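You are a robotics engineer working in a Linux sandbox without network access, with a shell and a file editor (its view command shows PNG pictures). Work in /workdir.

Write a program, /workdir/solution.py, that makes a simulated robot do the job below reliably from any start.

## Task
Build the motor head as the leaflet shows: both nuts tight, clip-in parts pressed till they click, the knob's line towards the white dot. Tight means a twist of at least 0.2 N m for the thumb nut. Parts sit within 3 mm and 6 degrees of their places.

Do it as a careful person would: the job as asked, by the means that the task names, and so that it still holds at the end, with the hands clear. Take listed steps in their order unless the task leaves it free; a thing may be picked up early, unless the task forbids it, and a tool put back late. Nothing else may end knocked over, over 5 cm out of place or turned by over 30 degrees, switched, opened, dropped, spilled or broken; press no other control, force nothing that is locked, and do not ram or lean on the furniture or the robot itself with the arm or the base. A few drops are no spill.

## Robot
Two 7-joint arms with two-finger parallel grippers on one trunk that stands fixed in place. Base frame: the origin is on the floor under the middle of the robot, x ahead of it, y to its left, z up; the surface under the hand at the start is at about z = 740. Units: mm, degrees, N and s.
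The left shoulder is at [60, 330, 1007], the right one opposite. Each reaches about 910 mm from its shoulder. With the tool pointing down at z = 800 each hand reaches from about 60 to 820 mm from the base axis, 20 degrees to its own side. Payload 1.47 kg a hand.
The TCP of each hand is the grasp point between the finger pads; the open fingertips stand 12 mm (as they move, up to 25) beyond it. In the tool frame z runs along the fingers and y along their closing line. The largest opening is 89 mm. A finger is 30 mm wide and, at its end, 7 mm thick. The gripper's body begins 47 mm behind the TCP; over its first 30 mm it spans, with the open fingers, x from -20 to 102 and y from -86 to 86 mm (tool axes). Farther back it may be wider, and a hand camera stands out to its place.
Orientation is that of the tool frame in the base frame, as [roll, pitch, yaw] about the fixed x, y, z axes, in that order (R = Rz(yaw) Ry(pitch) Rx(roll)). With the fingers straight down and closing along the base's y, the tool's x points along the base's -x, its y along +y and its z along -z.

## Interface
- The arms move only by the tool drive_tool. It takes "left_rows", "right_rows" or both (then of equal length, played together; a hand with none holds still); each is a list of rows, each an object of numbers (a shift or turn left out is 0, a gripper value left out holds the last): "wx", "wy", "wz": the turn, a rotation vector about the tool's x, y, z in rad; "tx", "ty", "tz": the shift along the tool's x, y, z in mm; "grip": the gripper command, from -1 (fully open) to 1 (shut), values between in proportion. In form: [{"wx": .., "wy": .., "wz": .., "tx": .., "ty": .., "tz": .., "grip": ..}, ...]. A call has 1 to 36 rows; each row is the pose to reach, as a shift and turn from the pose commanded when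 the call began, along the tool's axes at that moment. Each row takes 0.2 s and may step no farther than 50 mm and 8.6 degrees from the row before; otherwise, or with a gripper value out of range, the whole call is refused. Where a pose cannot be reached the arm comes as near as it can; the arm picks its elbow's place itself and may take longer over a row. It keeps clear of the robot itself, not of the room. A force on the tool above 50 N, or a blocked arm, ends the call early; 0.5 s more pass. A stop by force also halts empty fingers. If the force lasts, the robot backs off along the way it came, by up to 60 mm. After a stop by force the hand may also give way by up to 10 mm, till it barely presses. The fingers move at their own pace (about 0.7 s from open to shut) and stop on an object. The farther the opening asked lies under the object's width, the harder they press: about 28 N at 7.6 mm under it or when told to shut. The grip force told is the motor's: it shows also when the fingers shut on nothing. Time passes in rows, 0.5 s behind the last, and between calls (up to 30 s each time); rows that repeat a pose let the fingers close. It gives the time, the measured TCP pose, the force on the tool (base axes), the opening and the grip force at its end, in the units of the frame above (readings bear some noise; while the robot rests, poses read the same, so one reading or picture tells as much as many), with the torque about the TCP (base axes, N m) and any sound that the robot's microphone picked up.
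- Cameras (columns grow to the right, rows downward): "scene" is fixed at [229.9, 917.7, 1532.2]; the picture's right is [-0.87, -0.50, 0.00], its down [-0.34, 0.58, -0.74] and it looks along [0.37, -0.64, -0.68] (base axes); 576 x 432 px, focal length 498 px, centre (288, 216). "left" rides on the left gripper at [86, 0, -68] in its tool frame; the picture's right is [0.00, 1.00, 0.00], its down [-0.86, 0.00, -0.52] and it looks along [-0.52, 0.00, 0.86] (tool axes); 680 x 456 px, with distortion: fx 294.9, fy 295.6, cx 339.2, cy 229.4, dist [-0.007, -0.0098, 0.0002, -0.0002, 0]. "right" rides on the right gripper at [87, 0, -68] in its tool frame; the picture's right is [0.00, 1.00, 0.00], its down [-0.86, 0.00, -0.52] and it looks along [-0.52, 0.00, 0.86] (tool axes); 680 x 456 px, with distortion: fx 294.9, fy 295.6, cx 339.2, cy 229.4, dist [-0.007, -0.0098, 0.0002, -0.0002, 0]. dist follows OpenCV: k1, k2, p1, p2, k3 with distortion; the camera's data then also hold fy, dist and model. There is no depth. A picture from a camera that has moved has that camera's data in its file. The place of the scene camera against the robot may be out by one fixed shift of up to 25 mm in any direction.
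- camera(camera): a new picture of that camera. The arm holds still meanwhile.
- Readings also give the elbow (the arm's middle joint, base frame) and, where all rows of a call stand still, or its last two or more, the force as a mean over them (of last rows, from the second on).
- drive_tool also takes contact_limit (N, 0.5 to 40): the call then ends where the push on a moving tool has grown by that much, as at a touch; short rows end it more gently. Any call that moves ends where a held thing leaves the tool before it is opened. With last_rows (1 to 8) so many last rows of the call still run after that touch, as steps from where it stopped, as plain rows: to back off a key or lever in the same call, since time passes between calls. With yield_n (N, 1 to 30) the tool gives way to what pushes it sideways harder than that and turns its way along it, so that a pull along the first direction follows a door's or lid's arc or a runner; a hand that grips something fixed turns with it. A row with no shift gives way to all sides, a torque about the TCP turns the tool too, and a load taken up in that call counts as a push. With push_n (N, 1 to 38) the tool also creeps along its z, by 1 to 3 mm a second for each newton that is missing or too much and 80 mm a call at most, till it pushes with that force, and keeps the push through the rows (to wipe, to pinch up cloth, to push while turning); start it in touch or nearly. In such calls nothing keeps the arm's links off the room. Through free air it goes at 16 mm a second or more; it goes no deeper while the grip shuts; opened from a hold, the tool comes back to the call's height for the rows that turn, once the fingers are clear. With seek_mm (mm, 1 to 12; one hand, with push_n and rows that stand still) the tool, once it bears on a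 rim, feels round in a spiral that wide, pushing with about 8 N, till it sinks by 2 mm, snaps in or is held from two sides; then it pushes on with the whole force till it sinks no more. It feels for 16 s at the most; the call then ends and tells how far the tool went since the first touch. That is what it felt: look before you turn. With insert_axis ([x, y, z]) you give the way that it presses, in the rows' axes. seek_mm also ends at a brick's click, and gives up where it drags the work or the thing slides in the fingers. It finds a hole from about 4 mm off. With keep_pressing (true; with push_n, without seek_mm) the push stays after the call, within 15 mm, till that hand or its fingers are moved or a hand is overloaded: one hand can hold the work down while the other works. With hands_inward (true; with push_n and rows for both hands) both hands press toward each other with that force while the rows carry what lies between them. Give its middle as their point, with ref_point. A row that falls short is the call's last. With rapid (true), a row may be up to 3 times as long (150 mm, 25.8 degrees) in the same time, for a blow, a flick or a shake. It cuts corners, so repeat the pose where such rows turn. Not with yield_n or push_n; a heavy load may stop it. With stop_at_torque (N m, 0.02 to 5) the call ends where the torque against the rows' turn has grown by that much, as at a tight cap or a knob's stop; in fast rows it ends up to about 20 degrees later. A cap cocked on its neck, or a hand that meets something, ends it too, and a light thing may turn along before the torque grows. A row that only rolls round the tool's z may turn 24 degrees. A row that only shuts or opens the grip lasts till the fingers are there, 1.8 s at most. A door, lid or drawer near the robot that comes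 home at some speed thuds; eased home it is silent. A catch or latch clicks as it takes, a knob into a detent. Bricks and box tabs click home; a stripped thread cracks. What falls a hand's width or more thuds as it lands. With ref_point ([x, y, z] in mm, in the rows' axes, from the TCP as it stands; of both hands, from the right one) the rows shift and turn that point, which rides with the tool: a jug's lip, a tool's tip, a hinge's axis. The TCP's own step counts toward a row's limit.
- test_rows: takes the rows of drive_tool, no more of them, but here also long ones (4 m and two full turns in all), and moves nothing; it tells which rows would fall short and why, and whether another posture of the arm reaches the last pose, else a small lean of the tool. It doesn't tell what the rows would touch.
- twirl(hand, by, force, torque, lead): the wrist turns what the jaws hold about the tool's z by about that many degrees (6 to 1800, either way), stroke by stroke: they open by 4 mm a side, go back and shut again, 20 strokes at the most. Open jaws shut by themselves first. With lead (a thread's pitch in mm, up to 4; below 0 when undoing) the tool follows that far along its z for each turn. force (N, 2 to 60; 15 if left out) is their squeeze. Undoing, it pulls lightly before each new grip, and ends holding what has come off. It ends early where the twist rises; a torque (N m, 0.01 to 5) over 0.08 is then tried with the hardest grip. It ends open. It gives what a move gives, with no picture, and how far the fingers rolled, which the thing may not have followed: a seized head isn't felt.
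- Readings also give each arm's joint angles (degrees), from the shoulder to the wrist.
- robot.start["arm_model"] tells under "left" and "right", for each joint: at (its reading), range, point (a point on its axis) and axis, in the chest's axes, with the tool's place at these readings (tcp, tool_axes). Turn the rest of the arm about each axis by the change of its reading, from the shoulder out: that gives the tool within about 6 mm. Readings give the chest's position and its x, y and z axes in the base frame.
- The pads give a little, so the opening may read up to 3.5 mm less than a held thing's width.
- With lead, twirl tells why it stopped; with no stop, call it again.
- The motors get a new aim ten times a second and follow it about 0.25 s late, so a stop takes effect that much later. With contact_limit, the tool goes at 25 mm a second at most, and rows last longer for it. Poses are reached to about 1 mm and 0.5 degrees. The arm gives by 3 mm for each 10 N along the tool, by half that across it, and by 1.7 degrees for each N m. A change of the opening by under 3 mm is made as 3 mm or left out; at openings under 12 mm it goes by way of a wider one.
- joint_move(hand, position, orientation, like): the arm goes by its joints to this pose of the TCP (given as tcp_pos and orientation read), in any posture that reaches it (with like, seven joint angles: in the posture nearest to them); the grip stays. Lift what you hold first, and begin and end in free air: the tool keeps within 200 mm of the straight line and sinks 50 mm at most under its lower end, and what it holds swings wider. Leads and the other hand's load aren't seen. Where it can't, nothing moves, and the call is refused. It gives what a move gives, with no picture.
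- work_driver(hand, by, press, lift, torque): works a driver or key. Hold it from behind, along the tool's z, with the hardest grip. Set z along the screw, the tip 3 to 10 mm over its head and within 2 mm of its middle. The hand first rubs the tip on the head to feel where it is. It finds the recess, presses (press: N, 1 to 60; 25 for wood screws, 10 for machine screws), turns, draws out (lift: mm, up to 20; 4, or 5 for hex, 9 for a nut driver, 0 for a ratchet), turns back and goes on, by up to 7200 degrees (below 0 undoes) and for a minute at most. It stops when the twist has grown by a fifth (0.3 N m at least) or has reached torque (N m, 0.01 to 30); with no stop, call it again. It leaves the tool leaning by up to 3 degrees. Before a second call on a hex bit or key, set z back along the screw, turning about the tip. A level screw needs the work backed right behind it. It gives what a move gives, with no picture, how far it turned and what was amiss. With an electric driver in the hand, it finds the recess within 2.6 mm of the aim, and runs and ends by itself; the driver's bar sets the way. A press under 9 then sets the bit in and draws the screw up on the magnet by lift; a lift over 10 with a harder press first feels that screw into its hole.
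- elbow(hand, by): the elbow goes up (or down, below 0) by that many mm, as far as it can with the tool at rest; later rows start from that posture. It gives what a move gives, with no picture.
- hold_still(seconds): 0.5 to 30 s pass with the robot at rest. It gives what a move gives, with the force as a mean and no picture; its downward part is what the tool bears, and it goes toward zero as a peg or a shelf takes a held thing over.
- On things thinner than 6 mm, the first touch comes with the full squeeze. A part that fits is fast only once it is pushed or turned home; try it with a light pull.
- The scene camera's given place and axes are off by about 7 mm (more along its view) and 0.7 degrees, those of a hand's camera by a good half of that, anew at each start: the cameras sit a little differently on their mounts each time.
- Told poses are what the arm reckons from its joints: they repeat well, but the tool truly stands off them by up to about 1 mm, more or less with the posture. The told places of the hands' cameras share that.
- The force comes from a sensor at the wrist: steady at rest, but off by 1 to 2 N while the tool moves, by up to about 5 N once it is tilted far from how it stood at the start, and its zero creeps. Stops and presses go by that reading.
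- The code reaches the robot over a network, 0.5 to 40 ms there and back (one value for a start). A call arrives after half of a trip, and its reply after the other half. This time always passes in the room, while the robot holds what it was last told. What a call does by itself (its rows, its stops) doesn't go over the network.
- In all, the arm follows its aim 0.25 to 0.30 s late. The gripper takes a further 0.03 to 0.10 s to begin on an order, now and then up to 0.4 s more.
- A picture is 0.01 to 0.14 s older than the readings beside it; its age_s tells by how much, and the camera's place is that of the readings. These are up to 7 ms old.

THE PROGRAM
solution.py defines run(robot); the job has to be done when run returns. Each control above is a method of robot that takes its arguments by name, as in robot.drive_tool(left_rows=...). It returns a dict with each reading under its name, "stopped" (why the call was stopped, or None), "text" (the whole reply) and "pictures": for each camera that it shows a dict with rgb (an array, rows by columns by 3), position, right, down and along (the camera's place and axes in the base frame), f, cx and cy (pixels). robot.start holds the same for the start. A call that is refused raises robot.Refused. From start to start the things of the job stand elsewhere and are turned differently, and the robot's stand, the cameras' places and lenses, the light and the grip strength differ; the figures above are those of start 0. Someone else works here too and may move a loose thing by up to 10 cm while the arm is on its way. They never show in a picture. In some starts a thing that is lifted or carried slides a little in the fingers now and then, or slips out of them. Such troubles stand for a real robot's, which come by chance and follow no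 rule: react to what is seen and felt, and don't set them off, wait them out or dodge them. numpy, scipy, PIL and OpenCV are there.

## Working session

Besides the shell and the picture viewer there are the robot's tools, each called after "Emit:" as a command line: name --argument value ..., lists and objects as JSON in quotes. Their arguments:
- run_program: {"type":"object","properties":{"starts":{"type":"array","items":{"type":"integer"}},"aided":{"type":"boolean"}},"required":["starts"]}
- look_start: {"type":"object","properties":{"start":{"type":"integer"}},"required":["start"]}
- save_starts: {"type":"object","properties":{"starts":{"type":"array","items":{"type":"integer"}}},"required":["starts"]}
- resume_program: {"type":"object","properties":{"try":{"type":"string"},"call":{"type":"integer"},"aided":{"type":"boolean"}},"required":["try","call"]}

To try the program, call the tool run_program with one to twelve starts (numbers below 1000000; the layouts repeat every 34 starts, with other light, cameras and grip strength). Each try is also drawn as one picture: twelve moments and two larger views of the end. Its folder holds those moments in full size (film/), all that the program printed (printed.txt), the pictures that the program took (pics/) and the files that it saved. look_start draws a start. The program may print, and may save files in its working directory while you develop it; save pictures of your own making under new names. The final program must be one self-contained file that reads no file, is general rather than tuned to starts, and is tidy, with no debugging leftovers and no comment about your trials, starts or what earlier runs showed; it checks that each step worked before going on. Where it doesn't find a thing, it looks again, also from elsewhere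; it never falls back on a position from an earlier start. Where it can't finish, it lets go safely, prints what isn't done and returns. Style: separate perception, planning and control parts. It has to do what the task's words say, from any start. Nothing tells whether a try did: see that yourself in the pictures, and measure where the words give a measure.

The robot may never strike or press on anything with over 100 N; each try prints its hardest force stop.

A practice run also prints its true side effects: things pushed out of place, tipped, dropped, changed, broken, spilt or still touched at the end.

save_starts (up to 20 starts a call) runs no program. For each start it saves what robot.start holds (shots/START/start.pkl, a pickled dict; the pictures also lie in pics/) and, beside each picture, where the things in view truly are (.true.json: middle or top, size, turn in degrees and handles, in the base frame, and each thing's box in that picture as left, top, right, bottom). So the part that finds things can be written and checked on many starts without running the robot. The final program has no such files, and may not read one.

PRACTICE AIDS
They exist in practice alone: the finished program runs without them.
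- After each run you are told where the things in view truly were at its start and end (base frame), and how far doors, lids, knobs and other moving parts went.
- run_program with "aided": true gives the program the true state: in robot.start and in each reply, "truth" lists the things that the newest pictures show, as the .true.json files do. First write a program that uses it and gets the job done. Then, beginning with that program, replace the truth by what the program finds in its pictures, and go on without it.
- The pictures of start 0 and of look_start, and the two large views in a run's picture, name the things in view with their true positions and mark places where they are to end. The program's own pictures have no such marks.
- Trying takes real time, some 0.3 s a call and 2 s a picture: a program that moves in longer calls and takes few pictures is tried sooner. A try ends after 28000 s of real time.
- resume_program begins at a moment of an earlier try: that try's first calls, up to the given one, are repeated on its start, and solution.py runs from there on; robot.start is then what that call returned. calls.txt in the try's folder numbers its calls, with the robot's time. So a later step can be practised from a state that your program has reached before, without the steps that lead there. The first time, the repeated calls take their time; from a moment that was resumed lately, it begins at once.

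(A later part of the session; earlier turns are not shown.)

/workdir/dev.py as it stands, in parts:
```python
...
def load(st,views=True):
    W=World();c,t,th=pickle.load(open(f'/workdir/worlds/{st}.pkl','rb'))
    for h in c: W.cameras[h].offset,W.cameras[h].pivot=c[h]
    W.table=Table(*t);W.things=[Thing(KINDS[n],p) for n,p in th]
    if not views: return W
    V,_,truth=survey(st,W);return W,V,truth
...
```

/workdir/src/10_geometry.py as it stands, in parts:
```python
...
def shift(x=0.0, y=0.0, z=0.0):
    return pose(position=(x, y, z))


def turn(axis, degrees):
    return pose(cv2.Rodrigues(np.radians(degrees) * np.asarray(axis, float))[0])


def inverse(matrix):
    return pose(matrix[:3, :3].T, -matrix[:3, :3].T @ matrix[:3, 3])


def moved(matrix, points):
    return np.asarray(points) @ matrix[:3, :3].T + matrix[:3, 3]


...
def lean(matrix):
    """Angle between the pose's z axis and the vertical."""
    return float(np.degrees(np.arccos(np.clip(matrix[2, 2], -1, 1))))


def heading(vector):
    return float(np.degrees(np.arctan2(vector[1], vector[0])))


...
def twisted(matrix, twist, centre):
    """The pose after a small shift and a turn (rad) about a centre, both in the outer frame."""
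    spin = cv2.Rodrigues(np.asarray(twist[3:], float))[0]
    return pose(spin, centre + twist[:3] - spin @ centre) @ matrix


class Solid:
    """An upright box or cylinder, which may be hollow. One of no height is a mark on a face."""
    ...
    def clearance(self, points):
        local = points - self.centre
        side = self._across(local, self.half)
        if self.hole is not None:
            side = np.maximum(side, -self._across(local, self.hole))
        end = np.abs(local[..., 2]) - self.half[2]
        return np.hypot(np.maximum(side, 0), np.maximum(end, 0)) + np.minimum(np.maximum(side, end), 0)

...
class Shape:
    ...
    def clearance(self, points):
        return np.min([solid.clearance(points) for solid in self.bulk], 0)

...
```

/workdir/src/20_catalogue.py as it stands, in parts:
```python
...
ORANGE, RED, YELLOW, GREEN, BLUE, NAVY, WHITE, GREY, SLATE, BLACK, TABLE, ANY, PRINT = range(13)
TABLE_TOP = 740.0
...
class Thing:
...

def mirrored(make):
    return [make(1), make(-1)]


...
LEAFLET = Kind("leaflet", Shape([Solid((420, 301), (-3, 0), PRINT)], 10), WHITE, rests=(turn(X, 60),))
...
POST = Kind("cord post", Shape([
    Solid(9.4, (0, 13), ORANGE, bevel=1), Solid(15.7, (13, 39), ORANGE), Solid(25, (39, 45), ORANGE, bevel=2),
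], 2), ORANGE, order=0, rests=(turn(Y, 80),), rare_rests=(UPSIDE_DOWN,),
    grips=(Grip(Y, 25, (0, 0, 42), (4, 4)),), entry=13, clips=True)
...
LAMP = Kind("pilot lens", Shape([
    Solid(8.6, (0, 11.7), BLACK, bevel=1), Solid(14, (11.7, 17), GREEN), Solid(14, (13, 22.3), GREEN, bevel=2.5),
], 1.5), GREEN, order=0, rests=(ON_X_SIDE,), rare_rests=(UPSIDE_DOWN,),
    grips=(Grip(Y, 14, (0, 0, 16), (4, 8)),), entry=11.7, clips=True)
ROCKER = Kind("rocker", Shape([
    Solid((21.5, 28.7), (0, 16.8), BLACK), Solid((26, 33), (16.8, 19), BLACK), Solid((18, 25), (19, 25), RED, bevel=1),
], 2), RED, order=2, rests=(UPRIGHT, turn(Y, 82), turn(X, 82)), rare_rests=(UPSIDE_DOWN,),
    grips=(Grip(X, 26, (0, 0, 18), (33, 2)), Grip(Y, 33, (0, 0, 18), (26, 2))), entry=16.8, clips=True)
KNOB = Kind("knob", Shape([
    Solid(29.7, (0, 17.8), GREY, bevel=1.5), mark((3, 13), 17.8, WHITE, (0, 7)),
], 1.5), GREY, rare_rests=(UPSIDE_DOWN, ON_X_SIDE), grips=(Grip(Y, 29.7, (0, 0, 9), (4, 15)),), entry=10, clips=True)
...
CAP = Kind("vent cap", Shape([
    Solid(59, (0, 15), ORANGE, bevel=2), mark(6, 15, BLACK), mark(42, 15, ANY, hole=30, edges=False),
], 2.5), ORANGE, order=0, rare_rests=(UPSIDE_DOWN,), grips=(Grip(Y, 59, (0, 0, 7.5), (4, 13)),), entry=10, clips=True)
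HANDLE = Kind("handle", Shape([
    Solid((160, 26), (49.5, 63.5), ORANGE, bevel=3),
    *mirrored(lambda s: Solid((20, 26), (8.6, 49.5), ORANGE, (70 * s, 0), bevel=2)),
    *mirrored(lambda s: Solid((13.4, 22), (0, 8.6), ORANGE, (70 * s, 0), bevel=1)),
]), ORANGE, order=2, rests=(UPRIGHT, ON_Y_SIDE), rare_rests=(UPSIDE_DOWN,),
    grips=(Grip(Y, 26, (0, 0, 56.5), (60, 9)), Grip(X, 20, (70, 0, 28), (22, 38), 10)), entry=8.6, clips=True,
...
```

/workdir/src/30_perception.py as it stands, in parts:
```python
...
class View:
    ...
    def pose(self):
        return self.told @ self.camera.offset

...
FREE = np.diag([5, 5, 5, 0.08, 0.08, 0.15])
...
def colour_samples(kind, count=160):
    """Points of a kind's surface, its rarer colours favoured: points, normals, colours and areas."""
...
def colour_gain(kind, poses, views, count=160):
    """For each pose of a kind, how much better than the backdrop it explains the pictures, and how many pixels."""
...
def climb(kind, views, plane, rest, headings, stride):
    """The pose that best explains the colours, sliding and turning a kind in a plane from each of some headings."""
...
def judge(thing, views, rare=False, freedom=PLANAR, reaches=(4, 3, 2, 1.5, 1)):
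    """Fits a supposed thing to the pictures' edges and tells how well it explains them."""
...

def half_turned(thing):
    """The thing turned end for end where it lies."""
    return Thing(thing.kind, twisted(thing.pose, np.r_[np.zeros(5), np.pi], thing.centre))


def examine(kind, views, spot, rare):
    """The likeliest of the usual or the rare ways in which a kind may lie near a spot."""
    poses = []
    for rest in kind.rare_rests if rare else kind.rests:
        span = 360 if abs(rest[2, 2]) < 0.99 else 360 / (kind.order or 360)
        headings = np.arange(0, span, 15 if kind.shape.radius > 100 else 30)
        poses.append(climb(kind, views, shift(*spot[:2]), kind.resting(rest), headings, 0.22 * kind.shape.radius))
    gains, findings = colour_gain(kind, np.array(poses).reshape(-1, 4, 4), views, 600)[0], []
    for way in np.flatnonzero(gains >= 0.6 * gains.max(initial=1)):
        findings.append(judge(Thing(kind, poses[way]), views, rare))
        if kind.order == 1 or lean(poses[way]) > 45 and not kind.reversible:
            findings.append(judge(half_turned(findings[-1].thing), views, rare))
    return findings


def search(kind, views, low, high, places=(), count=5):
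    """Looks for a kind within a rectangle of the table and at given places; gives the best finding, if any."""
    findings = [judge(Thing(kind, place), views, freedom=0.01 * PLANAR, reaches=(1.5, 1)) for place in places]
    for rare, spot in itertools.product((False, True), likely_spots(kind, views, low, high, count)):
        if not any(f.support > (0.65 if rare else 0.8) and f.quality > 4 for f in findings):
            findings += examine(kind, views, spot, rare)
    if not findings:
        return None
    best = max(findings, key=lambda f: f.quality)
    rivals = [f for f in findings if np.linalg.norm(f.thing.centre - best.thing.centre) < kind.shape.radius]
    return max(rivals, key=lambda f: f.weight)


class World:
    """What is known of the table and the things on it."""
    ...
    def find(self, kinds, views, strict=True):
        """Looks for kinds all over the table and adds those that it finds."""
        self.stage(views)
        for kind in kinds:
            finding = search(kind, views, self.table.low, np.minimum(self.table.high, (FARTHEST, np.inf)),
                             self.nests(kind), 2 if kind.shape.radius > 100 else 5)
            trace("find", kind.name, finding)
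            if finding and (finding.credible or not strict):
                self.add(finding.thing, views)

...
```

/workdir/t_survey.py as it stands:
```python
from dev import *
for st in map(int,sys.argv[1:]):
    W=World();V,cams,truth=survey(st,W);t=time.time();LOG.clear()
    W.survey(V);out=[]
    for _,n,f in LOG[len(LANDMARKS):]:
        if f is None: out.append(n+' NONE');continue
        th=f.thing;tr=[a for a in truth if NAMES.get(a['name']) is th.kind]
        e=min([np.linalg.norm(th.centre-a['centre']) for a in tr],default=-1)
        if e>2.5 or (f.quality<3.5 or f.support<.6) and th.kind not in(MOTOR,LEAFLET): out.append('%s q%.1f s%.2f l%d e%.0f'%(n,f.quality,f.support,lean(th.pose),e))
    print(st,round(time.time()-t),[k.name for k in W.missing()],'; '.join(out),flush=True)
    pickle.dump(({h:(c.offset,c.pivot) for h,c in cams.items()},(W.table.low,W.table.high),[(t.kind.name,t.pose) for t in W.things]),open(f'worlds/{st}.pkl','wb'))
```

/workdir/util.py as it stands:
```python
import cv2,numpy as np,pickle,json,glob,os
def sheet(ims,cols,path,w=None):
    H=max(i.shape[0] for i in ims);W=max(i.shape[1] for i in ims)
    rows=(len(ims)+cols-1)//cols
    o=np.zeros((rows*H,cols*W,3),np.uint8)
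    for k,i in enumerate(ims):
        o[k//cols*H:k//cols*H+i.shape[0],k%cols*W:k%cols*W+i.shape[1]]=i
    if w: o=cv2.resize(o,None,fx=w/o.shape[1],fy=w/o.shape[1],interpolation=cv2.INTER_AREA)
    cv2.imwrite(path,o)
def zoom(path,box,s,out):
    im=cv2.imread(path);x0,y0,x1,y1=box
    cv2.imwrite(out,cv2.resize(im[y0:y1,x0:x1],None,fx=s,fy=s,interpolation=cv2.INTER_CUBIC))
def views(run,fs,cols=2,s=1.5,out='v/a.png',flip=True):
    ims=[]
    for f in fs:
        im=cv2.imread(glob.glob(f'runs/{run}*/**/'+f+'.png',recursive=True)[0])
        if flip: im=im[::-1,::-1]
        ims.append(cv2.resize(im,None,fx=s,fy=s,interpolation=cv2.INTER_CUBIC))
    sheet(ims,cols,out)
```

View /workdir/v/a.png

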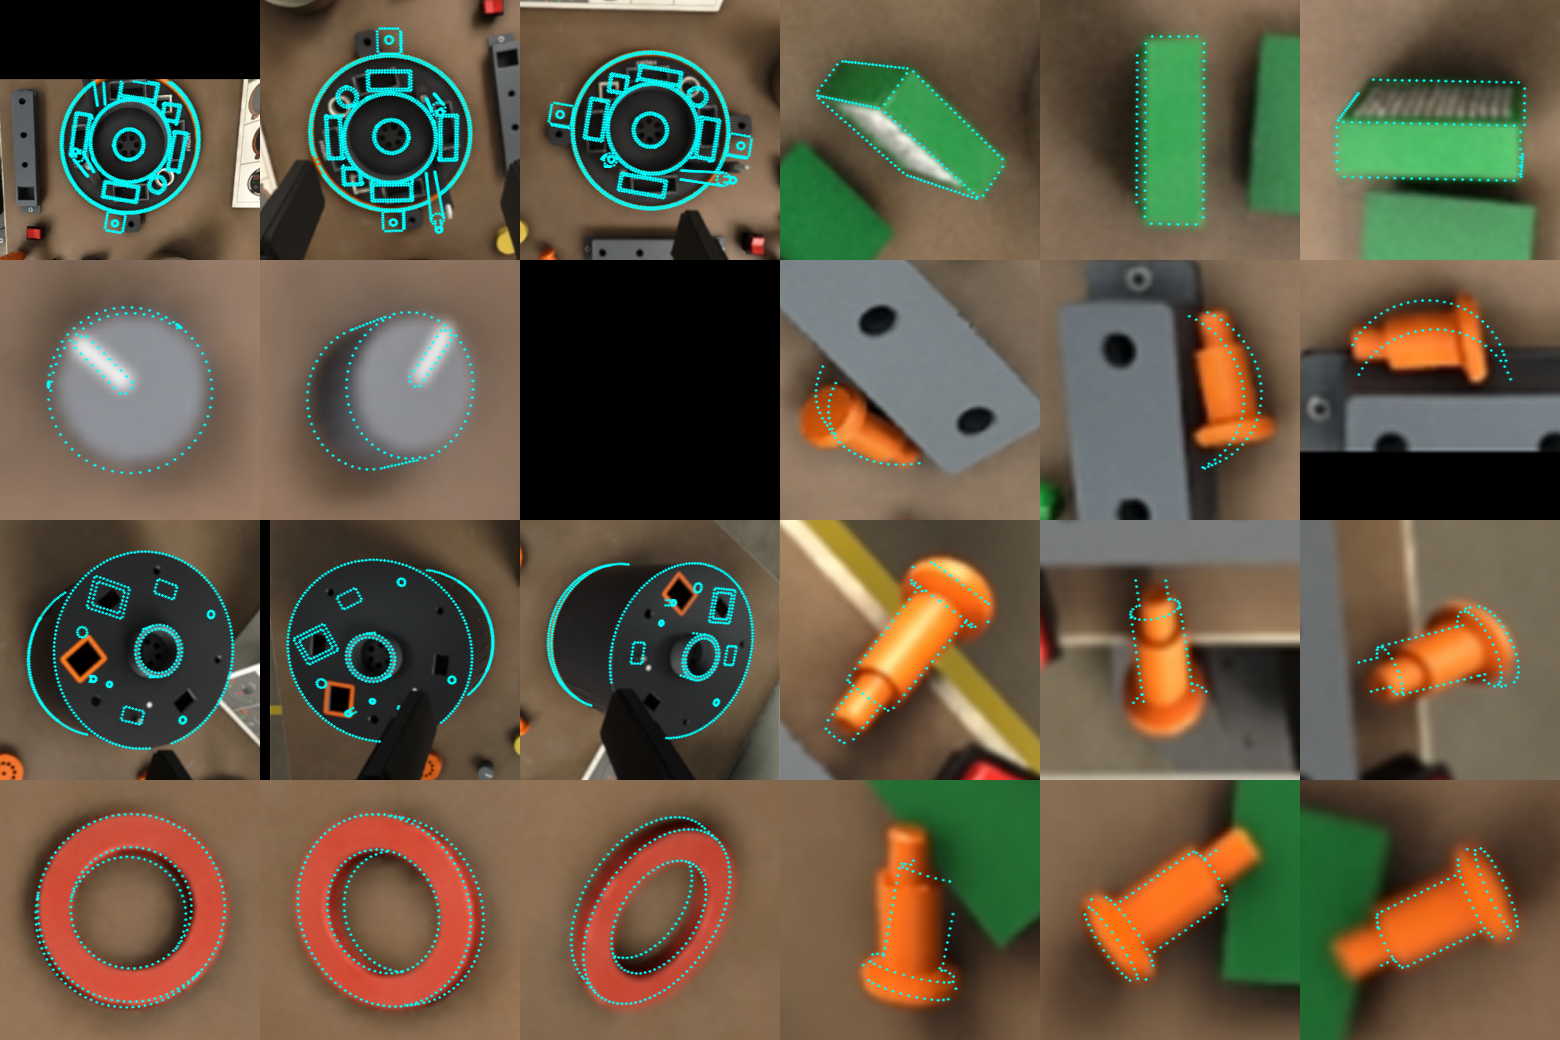

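```bash
cd /workdir && python - <<'E'
p='src/30_perception.py';s=open(p).read()
a=s.index("def half_turned(");b=s.index("def examine(")
s=s[:a]+'''def best_turned(thing, views):
    """The thing turned where it is to the other heading that best explains the colours."""
    angles = np.arange(4, 357, 2) if lean(thing.pose) < 45 and thing.kind.shape.radius > 120 else [180]
    poses = np.array([twisted(thing.pose, np.r_[np.zeros(5), np.radians(a)], thing.centre) for a in angles])
    return Thing(thing.kind, poses[colour_gain(thing.kind, poses, views, 1500)[0].argmax()])


def loosened(finding, views):
    """The finding, or a tilted one if that fits better: a part may lean on another, or over the table's edge."""
    thing = Thing(finding.thing.kind, finding.thing.pose)
    if finding.support > 0.72 or thing.kind.shape.radius > 100 or len(views) < 2:
        return finding
    along = thing.pose[:3, 2 if lean(thing.pose) > 45 else 0]
    for quarter in (0, 90):
        plane = shift(*thing.centre) @ turn(Z, heading(along) + quarter) @ turn(X, 90)
        thing.pose = climb(thing.kind, views, plane, inverse(plane) @ thing.pose, (0, -15, 15), 3)
    tilted = judge(thing, views, freedom=FREE)
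    on_top = moved(thing.pose, thing.kind.shape.hull)[:, 2].min() < TABLE_TOP + 4
    return tilted if on_top and tilted.support > finding.support + 0.12 and tilted.gain > finding.gain else finding


def overlap(thing, others):
    """The share of a thing's surface that lies inside other things."""
    points = moved(thing.pose, colour_samples(thing.kind)[0])
    return float(np.mean(clearance(points, others) < -2))


'''+s[b:]
s=s.replace("judge(half_turned(findings[-1].thing), views, rare)","judge(best_turned(findings[-1].thing, views), views, rare)")
s=s.replace("def search(kind, views, low, high, places=(), count=5):","def search(kind, views, others, low, high, places=(), count=5):")
s=s.replace("            findings += examine(kind, views, spot, rare)\n","            findings += [f for f in examine(kind, views, spot, rare) if overlap(f.thing, others) < 0.2]\n")
s=s.replace("    return max(rivals, key=lambda f: f.weight)\n\n\nclass World","    return loosened(max(rivals, key=lambda f: f.weight), views)\n\n\nclass World")
s=s.replace("search(kind, views, self.table.low,","search(kind, views, self.things, self.table.low,")
open(p,'w').write(s)
p='src/20_catalogue.py';s=open(p).read()
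s=s.replace('''def mirrored(make):''','''def clearance(points, things, limit=30.0):
    """How far points are from the nearest of some things, up to a limit; below 0 inside one."""
    flat = points.reshape(-1, 3)
    nearest = np.full(len(flat), limit)
    low, high = flat.min(0) - limit, flat.max(0) + limit
    for thing in things:
        shape, centre = thing.kind.shape, thing.centre
        if (centre + shape.radius > low).all() and (centre - shape.radius < high).all():
            local = moved(inverse(thing.pose), flat)
            near = (np.abs(local - shape.centre) < shape.high - shape.centre + limit).all(1)
            if near.any():
                nearest[near] = np.minimum(nearest[near], shape.clearance(local[near]))
    return nearest.reshape(points.shape[:-1])


def mirrored(make):''')
s=s.replace("Solid(29.7, (0, 17.8), GREY, bevel=1.5)","Solid(29, (0, 17.8), GREY, bevel=1.5)")
open(p,'w').write(s)
E
(./py t_survey.py $(seq 34 50) > /tmp/o1 2>&1 & ./py t_survey.py $(seq 51 67) > /tmp/o2 2>&1; wait); cat /tmp/o1 /tmp/o2 | grep -v '\[\] $'
cat > /tmp/t6.py <<'E'
from dev import *
for st in range(34,68):
    W=load(st,False)
    print(st,' '.join('%s(%d,%d,%d;%d)'%(t.kind.name[:5],*t.centre,lean(t.pose)) for t in W.things if t.kind in(LAMP,ROCKER,KNOB,CAP,HANDLE) or (t.kind is POST and abs(lean(t.pose)-80)>1 and lean(t.pose)>1) or (t.kind not in(LEAFLET,POST) and min(abs(lean(t.pose)-a) for a in(0,90))>1)))
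E
./py /tmp/t6.py
```

```text
34 19 [] speed board q3.4 s0.84 l0 e0
35 19 [] gasket q6.6 s0.92 l0 e3; silencer q3.0 s0.91 l0 e1
36 18 [] exhaust filter q2.3 s0.37 l90 e46
55 18 [] speed board q3.4 s0.82 l0 e2
57 20 [] vent cap q3.1 s0.89 l0 e-1
58 27 [] speed board q3.3 s0.73 l0 e1; silencer q2.4 s0.68 l3 e3; silencer q2.7 s0.79 l0 e1
65 20 [] knob q3.2 s0.73 l0 e-1
66 24 [] gasket q5.8 s0.74 l0 e3; exhaust filter q4.7 s0.80 l0 e3; motor q2.7 s0.48 l0 e3; motor mount q6.0 s0.82 l0 e3
34 handl(419,-98,771;0) vent (446,592,747;0) knob(438,362,748;0) rocke(536,-20,752;0) pilot(483,437,747;90)
35 handl(459,-190,771;0) vent (485,457,747;0) knob(518,536,748;0) rocke(491,-71,752;0) pilot(526,-135,747;90)
36 handl(462,-62,753;90) vent (513,704,747;0) knob(595,426,748;0) rocke(461,378,752;0) pilot(513,412,747;90)
37 handl(403,-26,771;0) vent (413,529,747;0) knob(469,673,748;0) rocke(479,100,752;0) pilot(400,341,747;90)
38 handl(438,-45,771;0) vent (426,634,747;0) knob(469,704,748;0) rocke(390,239,752;0) pilot(381,295,747;90)
39 handl(419,-131,774;2) vent (495,578,747;0) knob(439,492,748;0) rocke(403,42,752;0) pilot(450,357,747;90)
40 handl(435,-110,771;0) vent (454,587,747;0) knob(459,444,748;0) rocke(390,-69,752;0) pilot(385,109,747;90)
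41 handl(388,-77,753;90) vent (476,717,747;0) knob(499,619,748;0) rocke(415,95,752;0) pilot(428,427,747;90)
42 handl(396,-32,753;90) vent (440,633,747;0) knob(715,385,748;0) rocke(478,-72,752;0) pilot(452,337,747;90)
43 handl(434,-9,771;0) vent (442,686,747;0) knob(635,550,748;0) rocke(589,35,752;0) pilot(387,57,747;90)
44 handl(450,-10,771;0) vent (453,634,747;0) knob(457,748,748;0) rocke(430,202,757;0) pilot(383,439,747;90)
45 handl(460,-210,753;90) vent (439,520,747;0) knob(404,356,748;0) rocke(430,53,757;0) pilot(396,-63,747;90)
46 handl(464,-209,753;90) vent (601,392,747;0) knob(424,552,748;0) rocke(430,103,757;0) pilot(401,409,747;90)
47 handl(439,-99,771;0) vent (422,578,747;0) knob(443,696,748;0) rocke(429,153,757;0) pilot(457,113,747;90)
48 handl(484,-60,771;0) vent (550,470,747;0) cord (590,16,756;98) knob(479,481,748;0) rocke(688,443,752;0) pilot(630,-55,747;90)
49 handl(450,-77,753;90) vent (469,651,747;0) knob(449,517,748;0) rocke(429,102,757;0) pilot(493,-57,747;90)
50 handl(451,-129,771;0) vent (507,703,747;0) knob(441,458,748;0) rocke(389,163,752;0) pilot(430,1,747;90)
51 handl(507,-173,753;90) vent (459,630,747;0) knob(477,751,748;0) rocke(535,1,752;0) pilot(514,209,747;90)
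52 handl(477,-90,753;90) vent (570,737,747;0) knob(583,649,748;0) rocke(476,141,752;82) pilot(499,63,747;90)
53 handl(435,-108,771;0) vent (420,566,747;0) knob(485,418,748;0) rocke(401,69,752;0) pilot(486,-31,747;90)
54 handl(435,-59,771;0) vent (429,540,747;0) knob(463,612,748;0) rocke(491,28,752;0) pilot(470,-27,747;90)
55 handl(485,-165,771;0) vent (456,545,747;0) knob(502,421,748;0) rocke(480,53,757;0) pilot(513,10,747;90)
56 handl(447,-190,771;0) vent (483,571,747;0) knob(465,439,748;0) rocke(398,-71,752;0) pilot(403,246,747;90)
57 handl(562,-110,753;90) vent (446,719,747;0) knob(523,630,748;0) rocke(481,213,752;0) pilot(382,308,747;90)
58 handl(452,-135,771;0) vent (487,593,747;0) knob(478,481,748;0) rocke(400,70,752;0) pilot(508,-176,747;90)
59 handl(407,-128,753;90) vent (523,687,747;0) knob(430,526,748;0) rocke(431,102,757;0) pilot(384,213,747;90)
60 handl(499,22,753;90) vent (434,686,747;0) knob(485,573,748;0) rocke(430,202,757;0) pilot(593,-35,747;90)
61 handl(461,-189,753;90) vent (482,538,747;0) knob(460,434,748;0) rocke(440,36,752;0) pilot(428,162,747;90)
62 handl(513,-39,753;90) vent (527,587,747;0) knob(512,407,748;0) rocke(463,90,752;0) pilot(453,352,747;90)
63 handl(424,-113,753;90) vent (427,560,747;0) cord (377,179,750;112) knob(516,428,748;0) rocke(387,228,752;0) pilot(438,9,747;90)
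64 handl(465,-147,771;0) vent (511,592,747;0) knob(575,366,748;0) rocke(438,70,752;0) pilot(431,390,747;90)
65 handl(417,6,753;90) vent (541,777,747;0) knob(417,747,748;0) rocke(429,203,757;0) pilot(754,239,747;90)
66 handl(457,-112,771;0) vent (605,673,747;0) knob(462,487,748;0) rocke(443,167,752;0) pilot(432,301,747;90)
67 handl(415,-206,771;0) vent (506,475,747;0) knob(566,285,748;0) rocke(392,-54,752;0) pilot(499,366,747;90)
```

```bash
cd /workdir && ls -la . src
```

```text
.:
total 148
drwxr-xr-x  9 agent agent  4096 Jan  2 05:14 .
drwxr-xr-x 22 root  root   4096 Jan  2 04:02 ..
-rw-r--r--  1 agent agent  4696 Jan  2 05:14 base.py
-rw-r--r--  1 agent agent   573 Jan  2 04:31 cal.pkl
-rw-r--r--  1 agent agent  2567 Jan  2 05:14 dev.py
-rw-r--r--  1 agent agent  2194 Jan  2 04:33 exp1.py
-rw-r--r--  1 agent agent  1517 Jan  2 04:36 exp2.py
-rw-r--r--  1 agent agent  1589 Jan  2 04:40 exp3.py
-rw-r--r--  1 agent agent  1078 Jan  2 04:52 exp4.py
-rw-r--r--  1 agent agent   979 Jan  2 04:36 exph.py
-rw-r--r--  1 agent agent 26582 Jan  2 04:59 fit12.pkl
-rw-r--r--  1 agent agent   897 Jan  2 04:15 kin.py
-rw-r--r--  1 agent agent  2379 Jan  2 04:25 meas.py
-rw-r--r--  1 agent agent  4110 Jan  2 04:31 mfit.py
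drwxr-xr-x  2 agent agent  4096 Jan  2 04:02 pics
-rwxr-xr-x  1 agent agent    61 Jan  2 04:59 py
drwxr-xr-x 45 agent agent  4096 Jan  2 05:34 runs
drwxr-xr-x 36 agent agent  4096 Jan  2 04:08 shots
-rwxr-xr-x  1 agent agent   344 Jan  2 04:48 show.sh
-rw-r--r--  1 agent agent  5774 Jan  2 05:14 solution.py
drwxr-xr-x  2 agent agent  4096 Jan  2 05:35 src
drwxr-xr-x  3 agent agent  4096 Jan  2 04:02 start0
-rw-r--r--  1 agent agent  2320 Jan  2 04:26 sweep.py
-rw-r--r--  1 agent agent   807 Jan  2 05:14 t_survey.py
-rw-r--r--  1 agent agent   900 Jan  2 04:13 util.py
drwxr-xr-x  2 agent agent  4096 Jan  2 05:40 v
drwxr-xr-x  2 agent agent  4096 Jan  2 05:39 worlds

src:
total 68
drwxr-xr-x 2 agent agent  4096 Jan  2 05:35 .
drwxr-xr-x 9 agent agent  4096 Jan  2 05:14 ..
-rw-r--r-- 1 agent agent 12359 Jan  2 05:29 10_geometry.py
-rw-r--r-- 1 agent agent 12820 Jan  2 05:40 20_catalogue.py
-rw-r--r-- 1 agent agent 27635 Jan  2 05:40 30_perception.py
```

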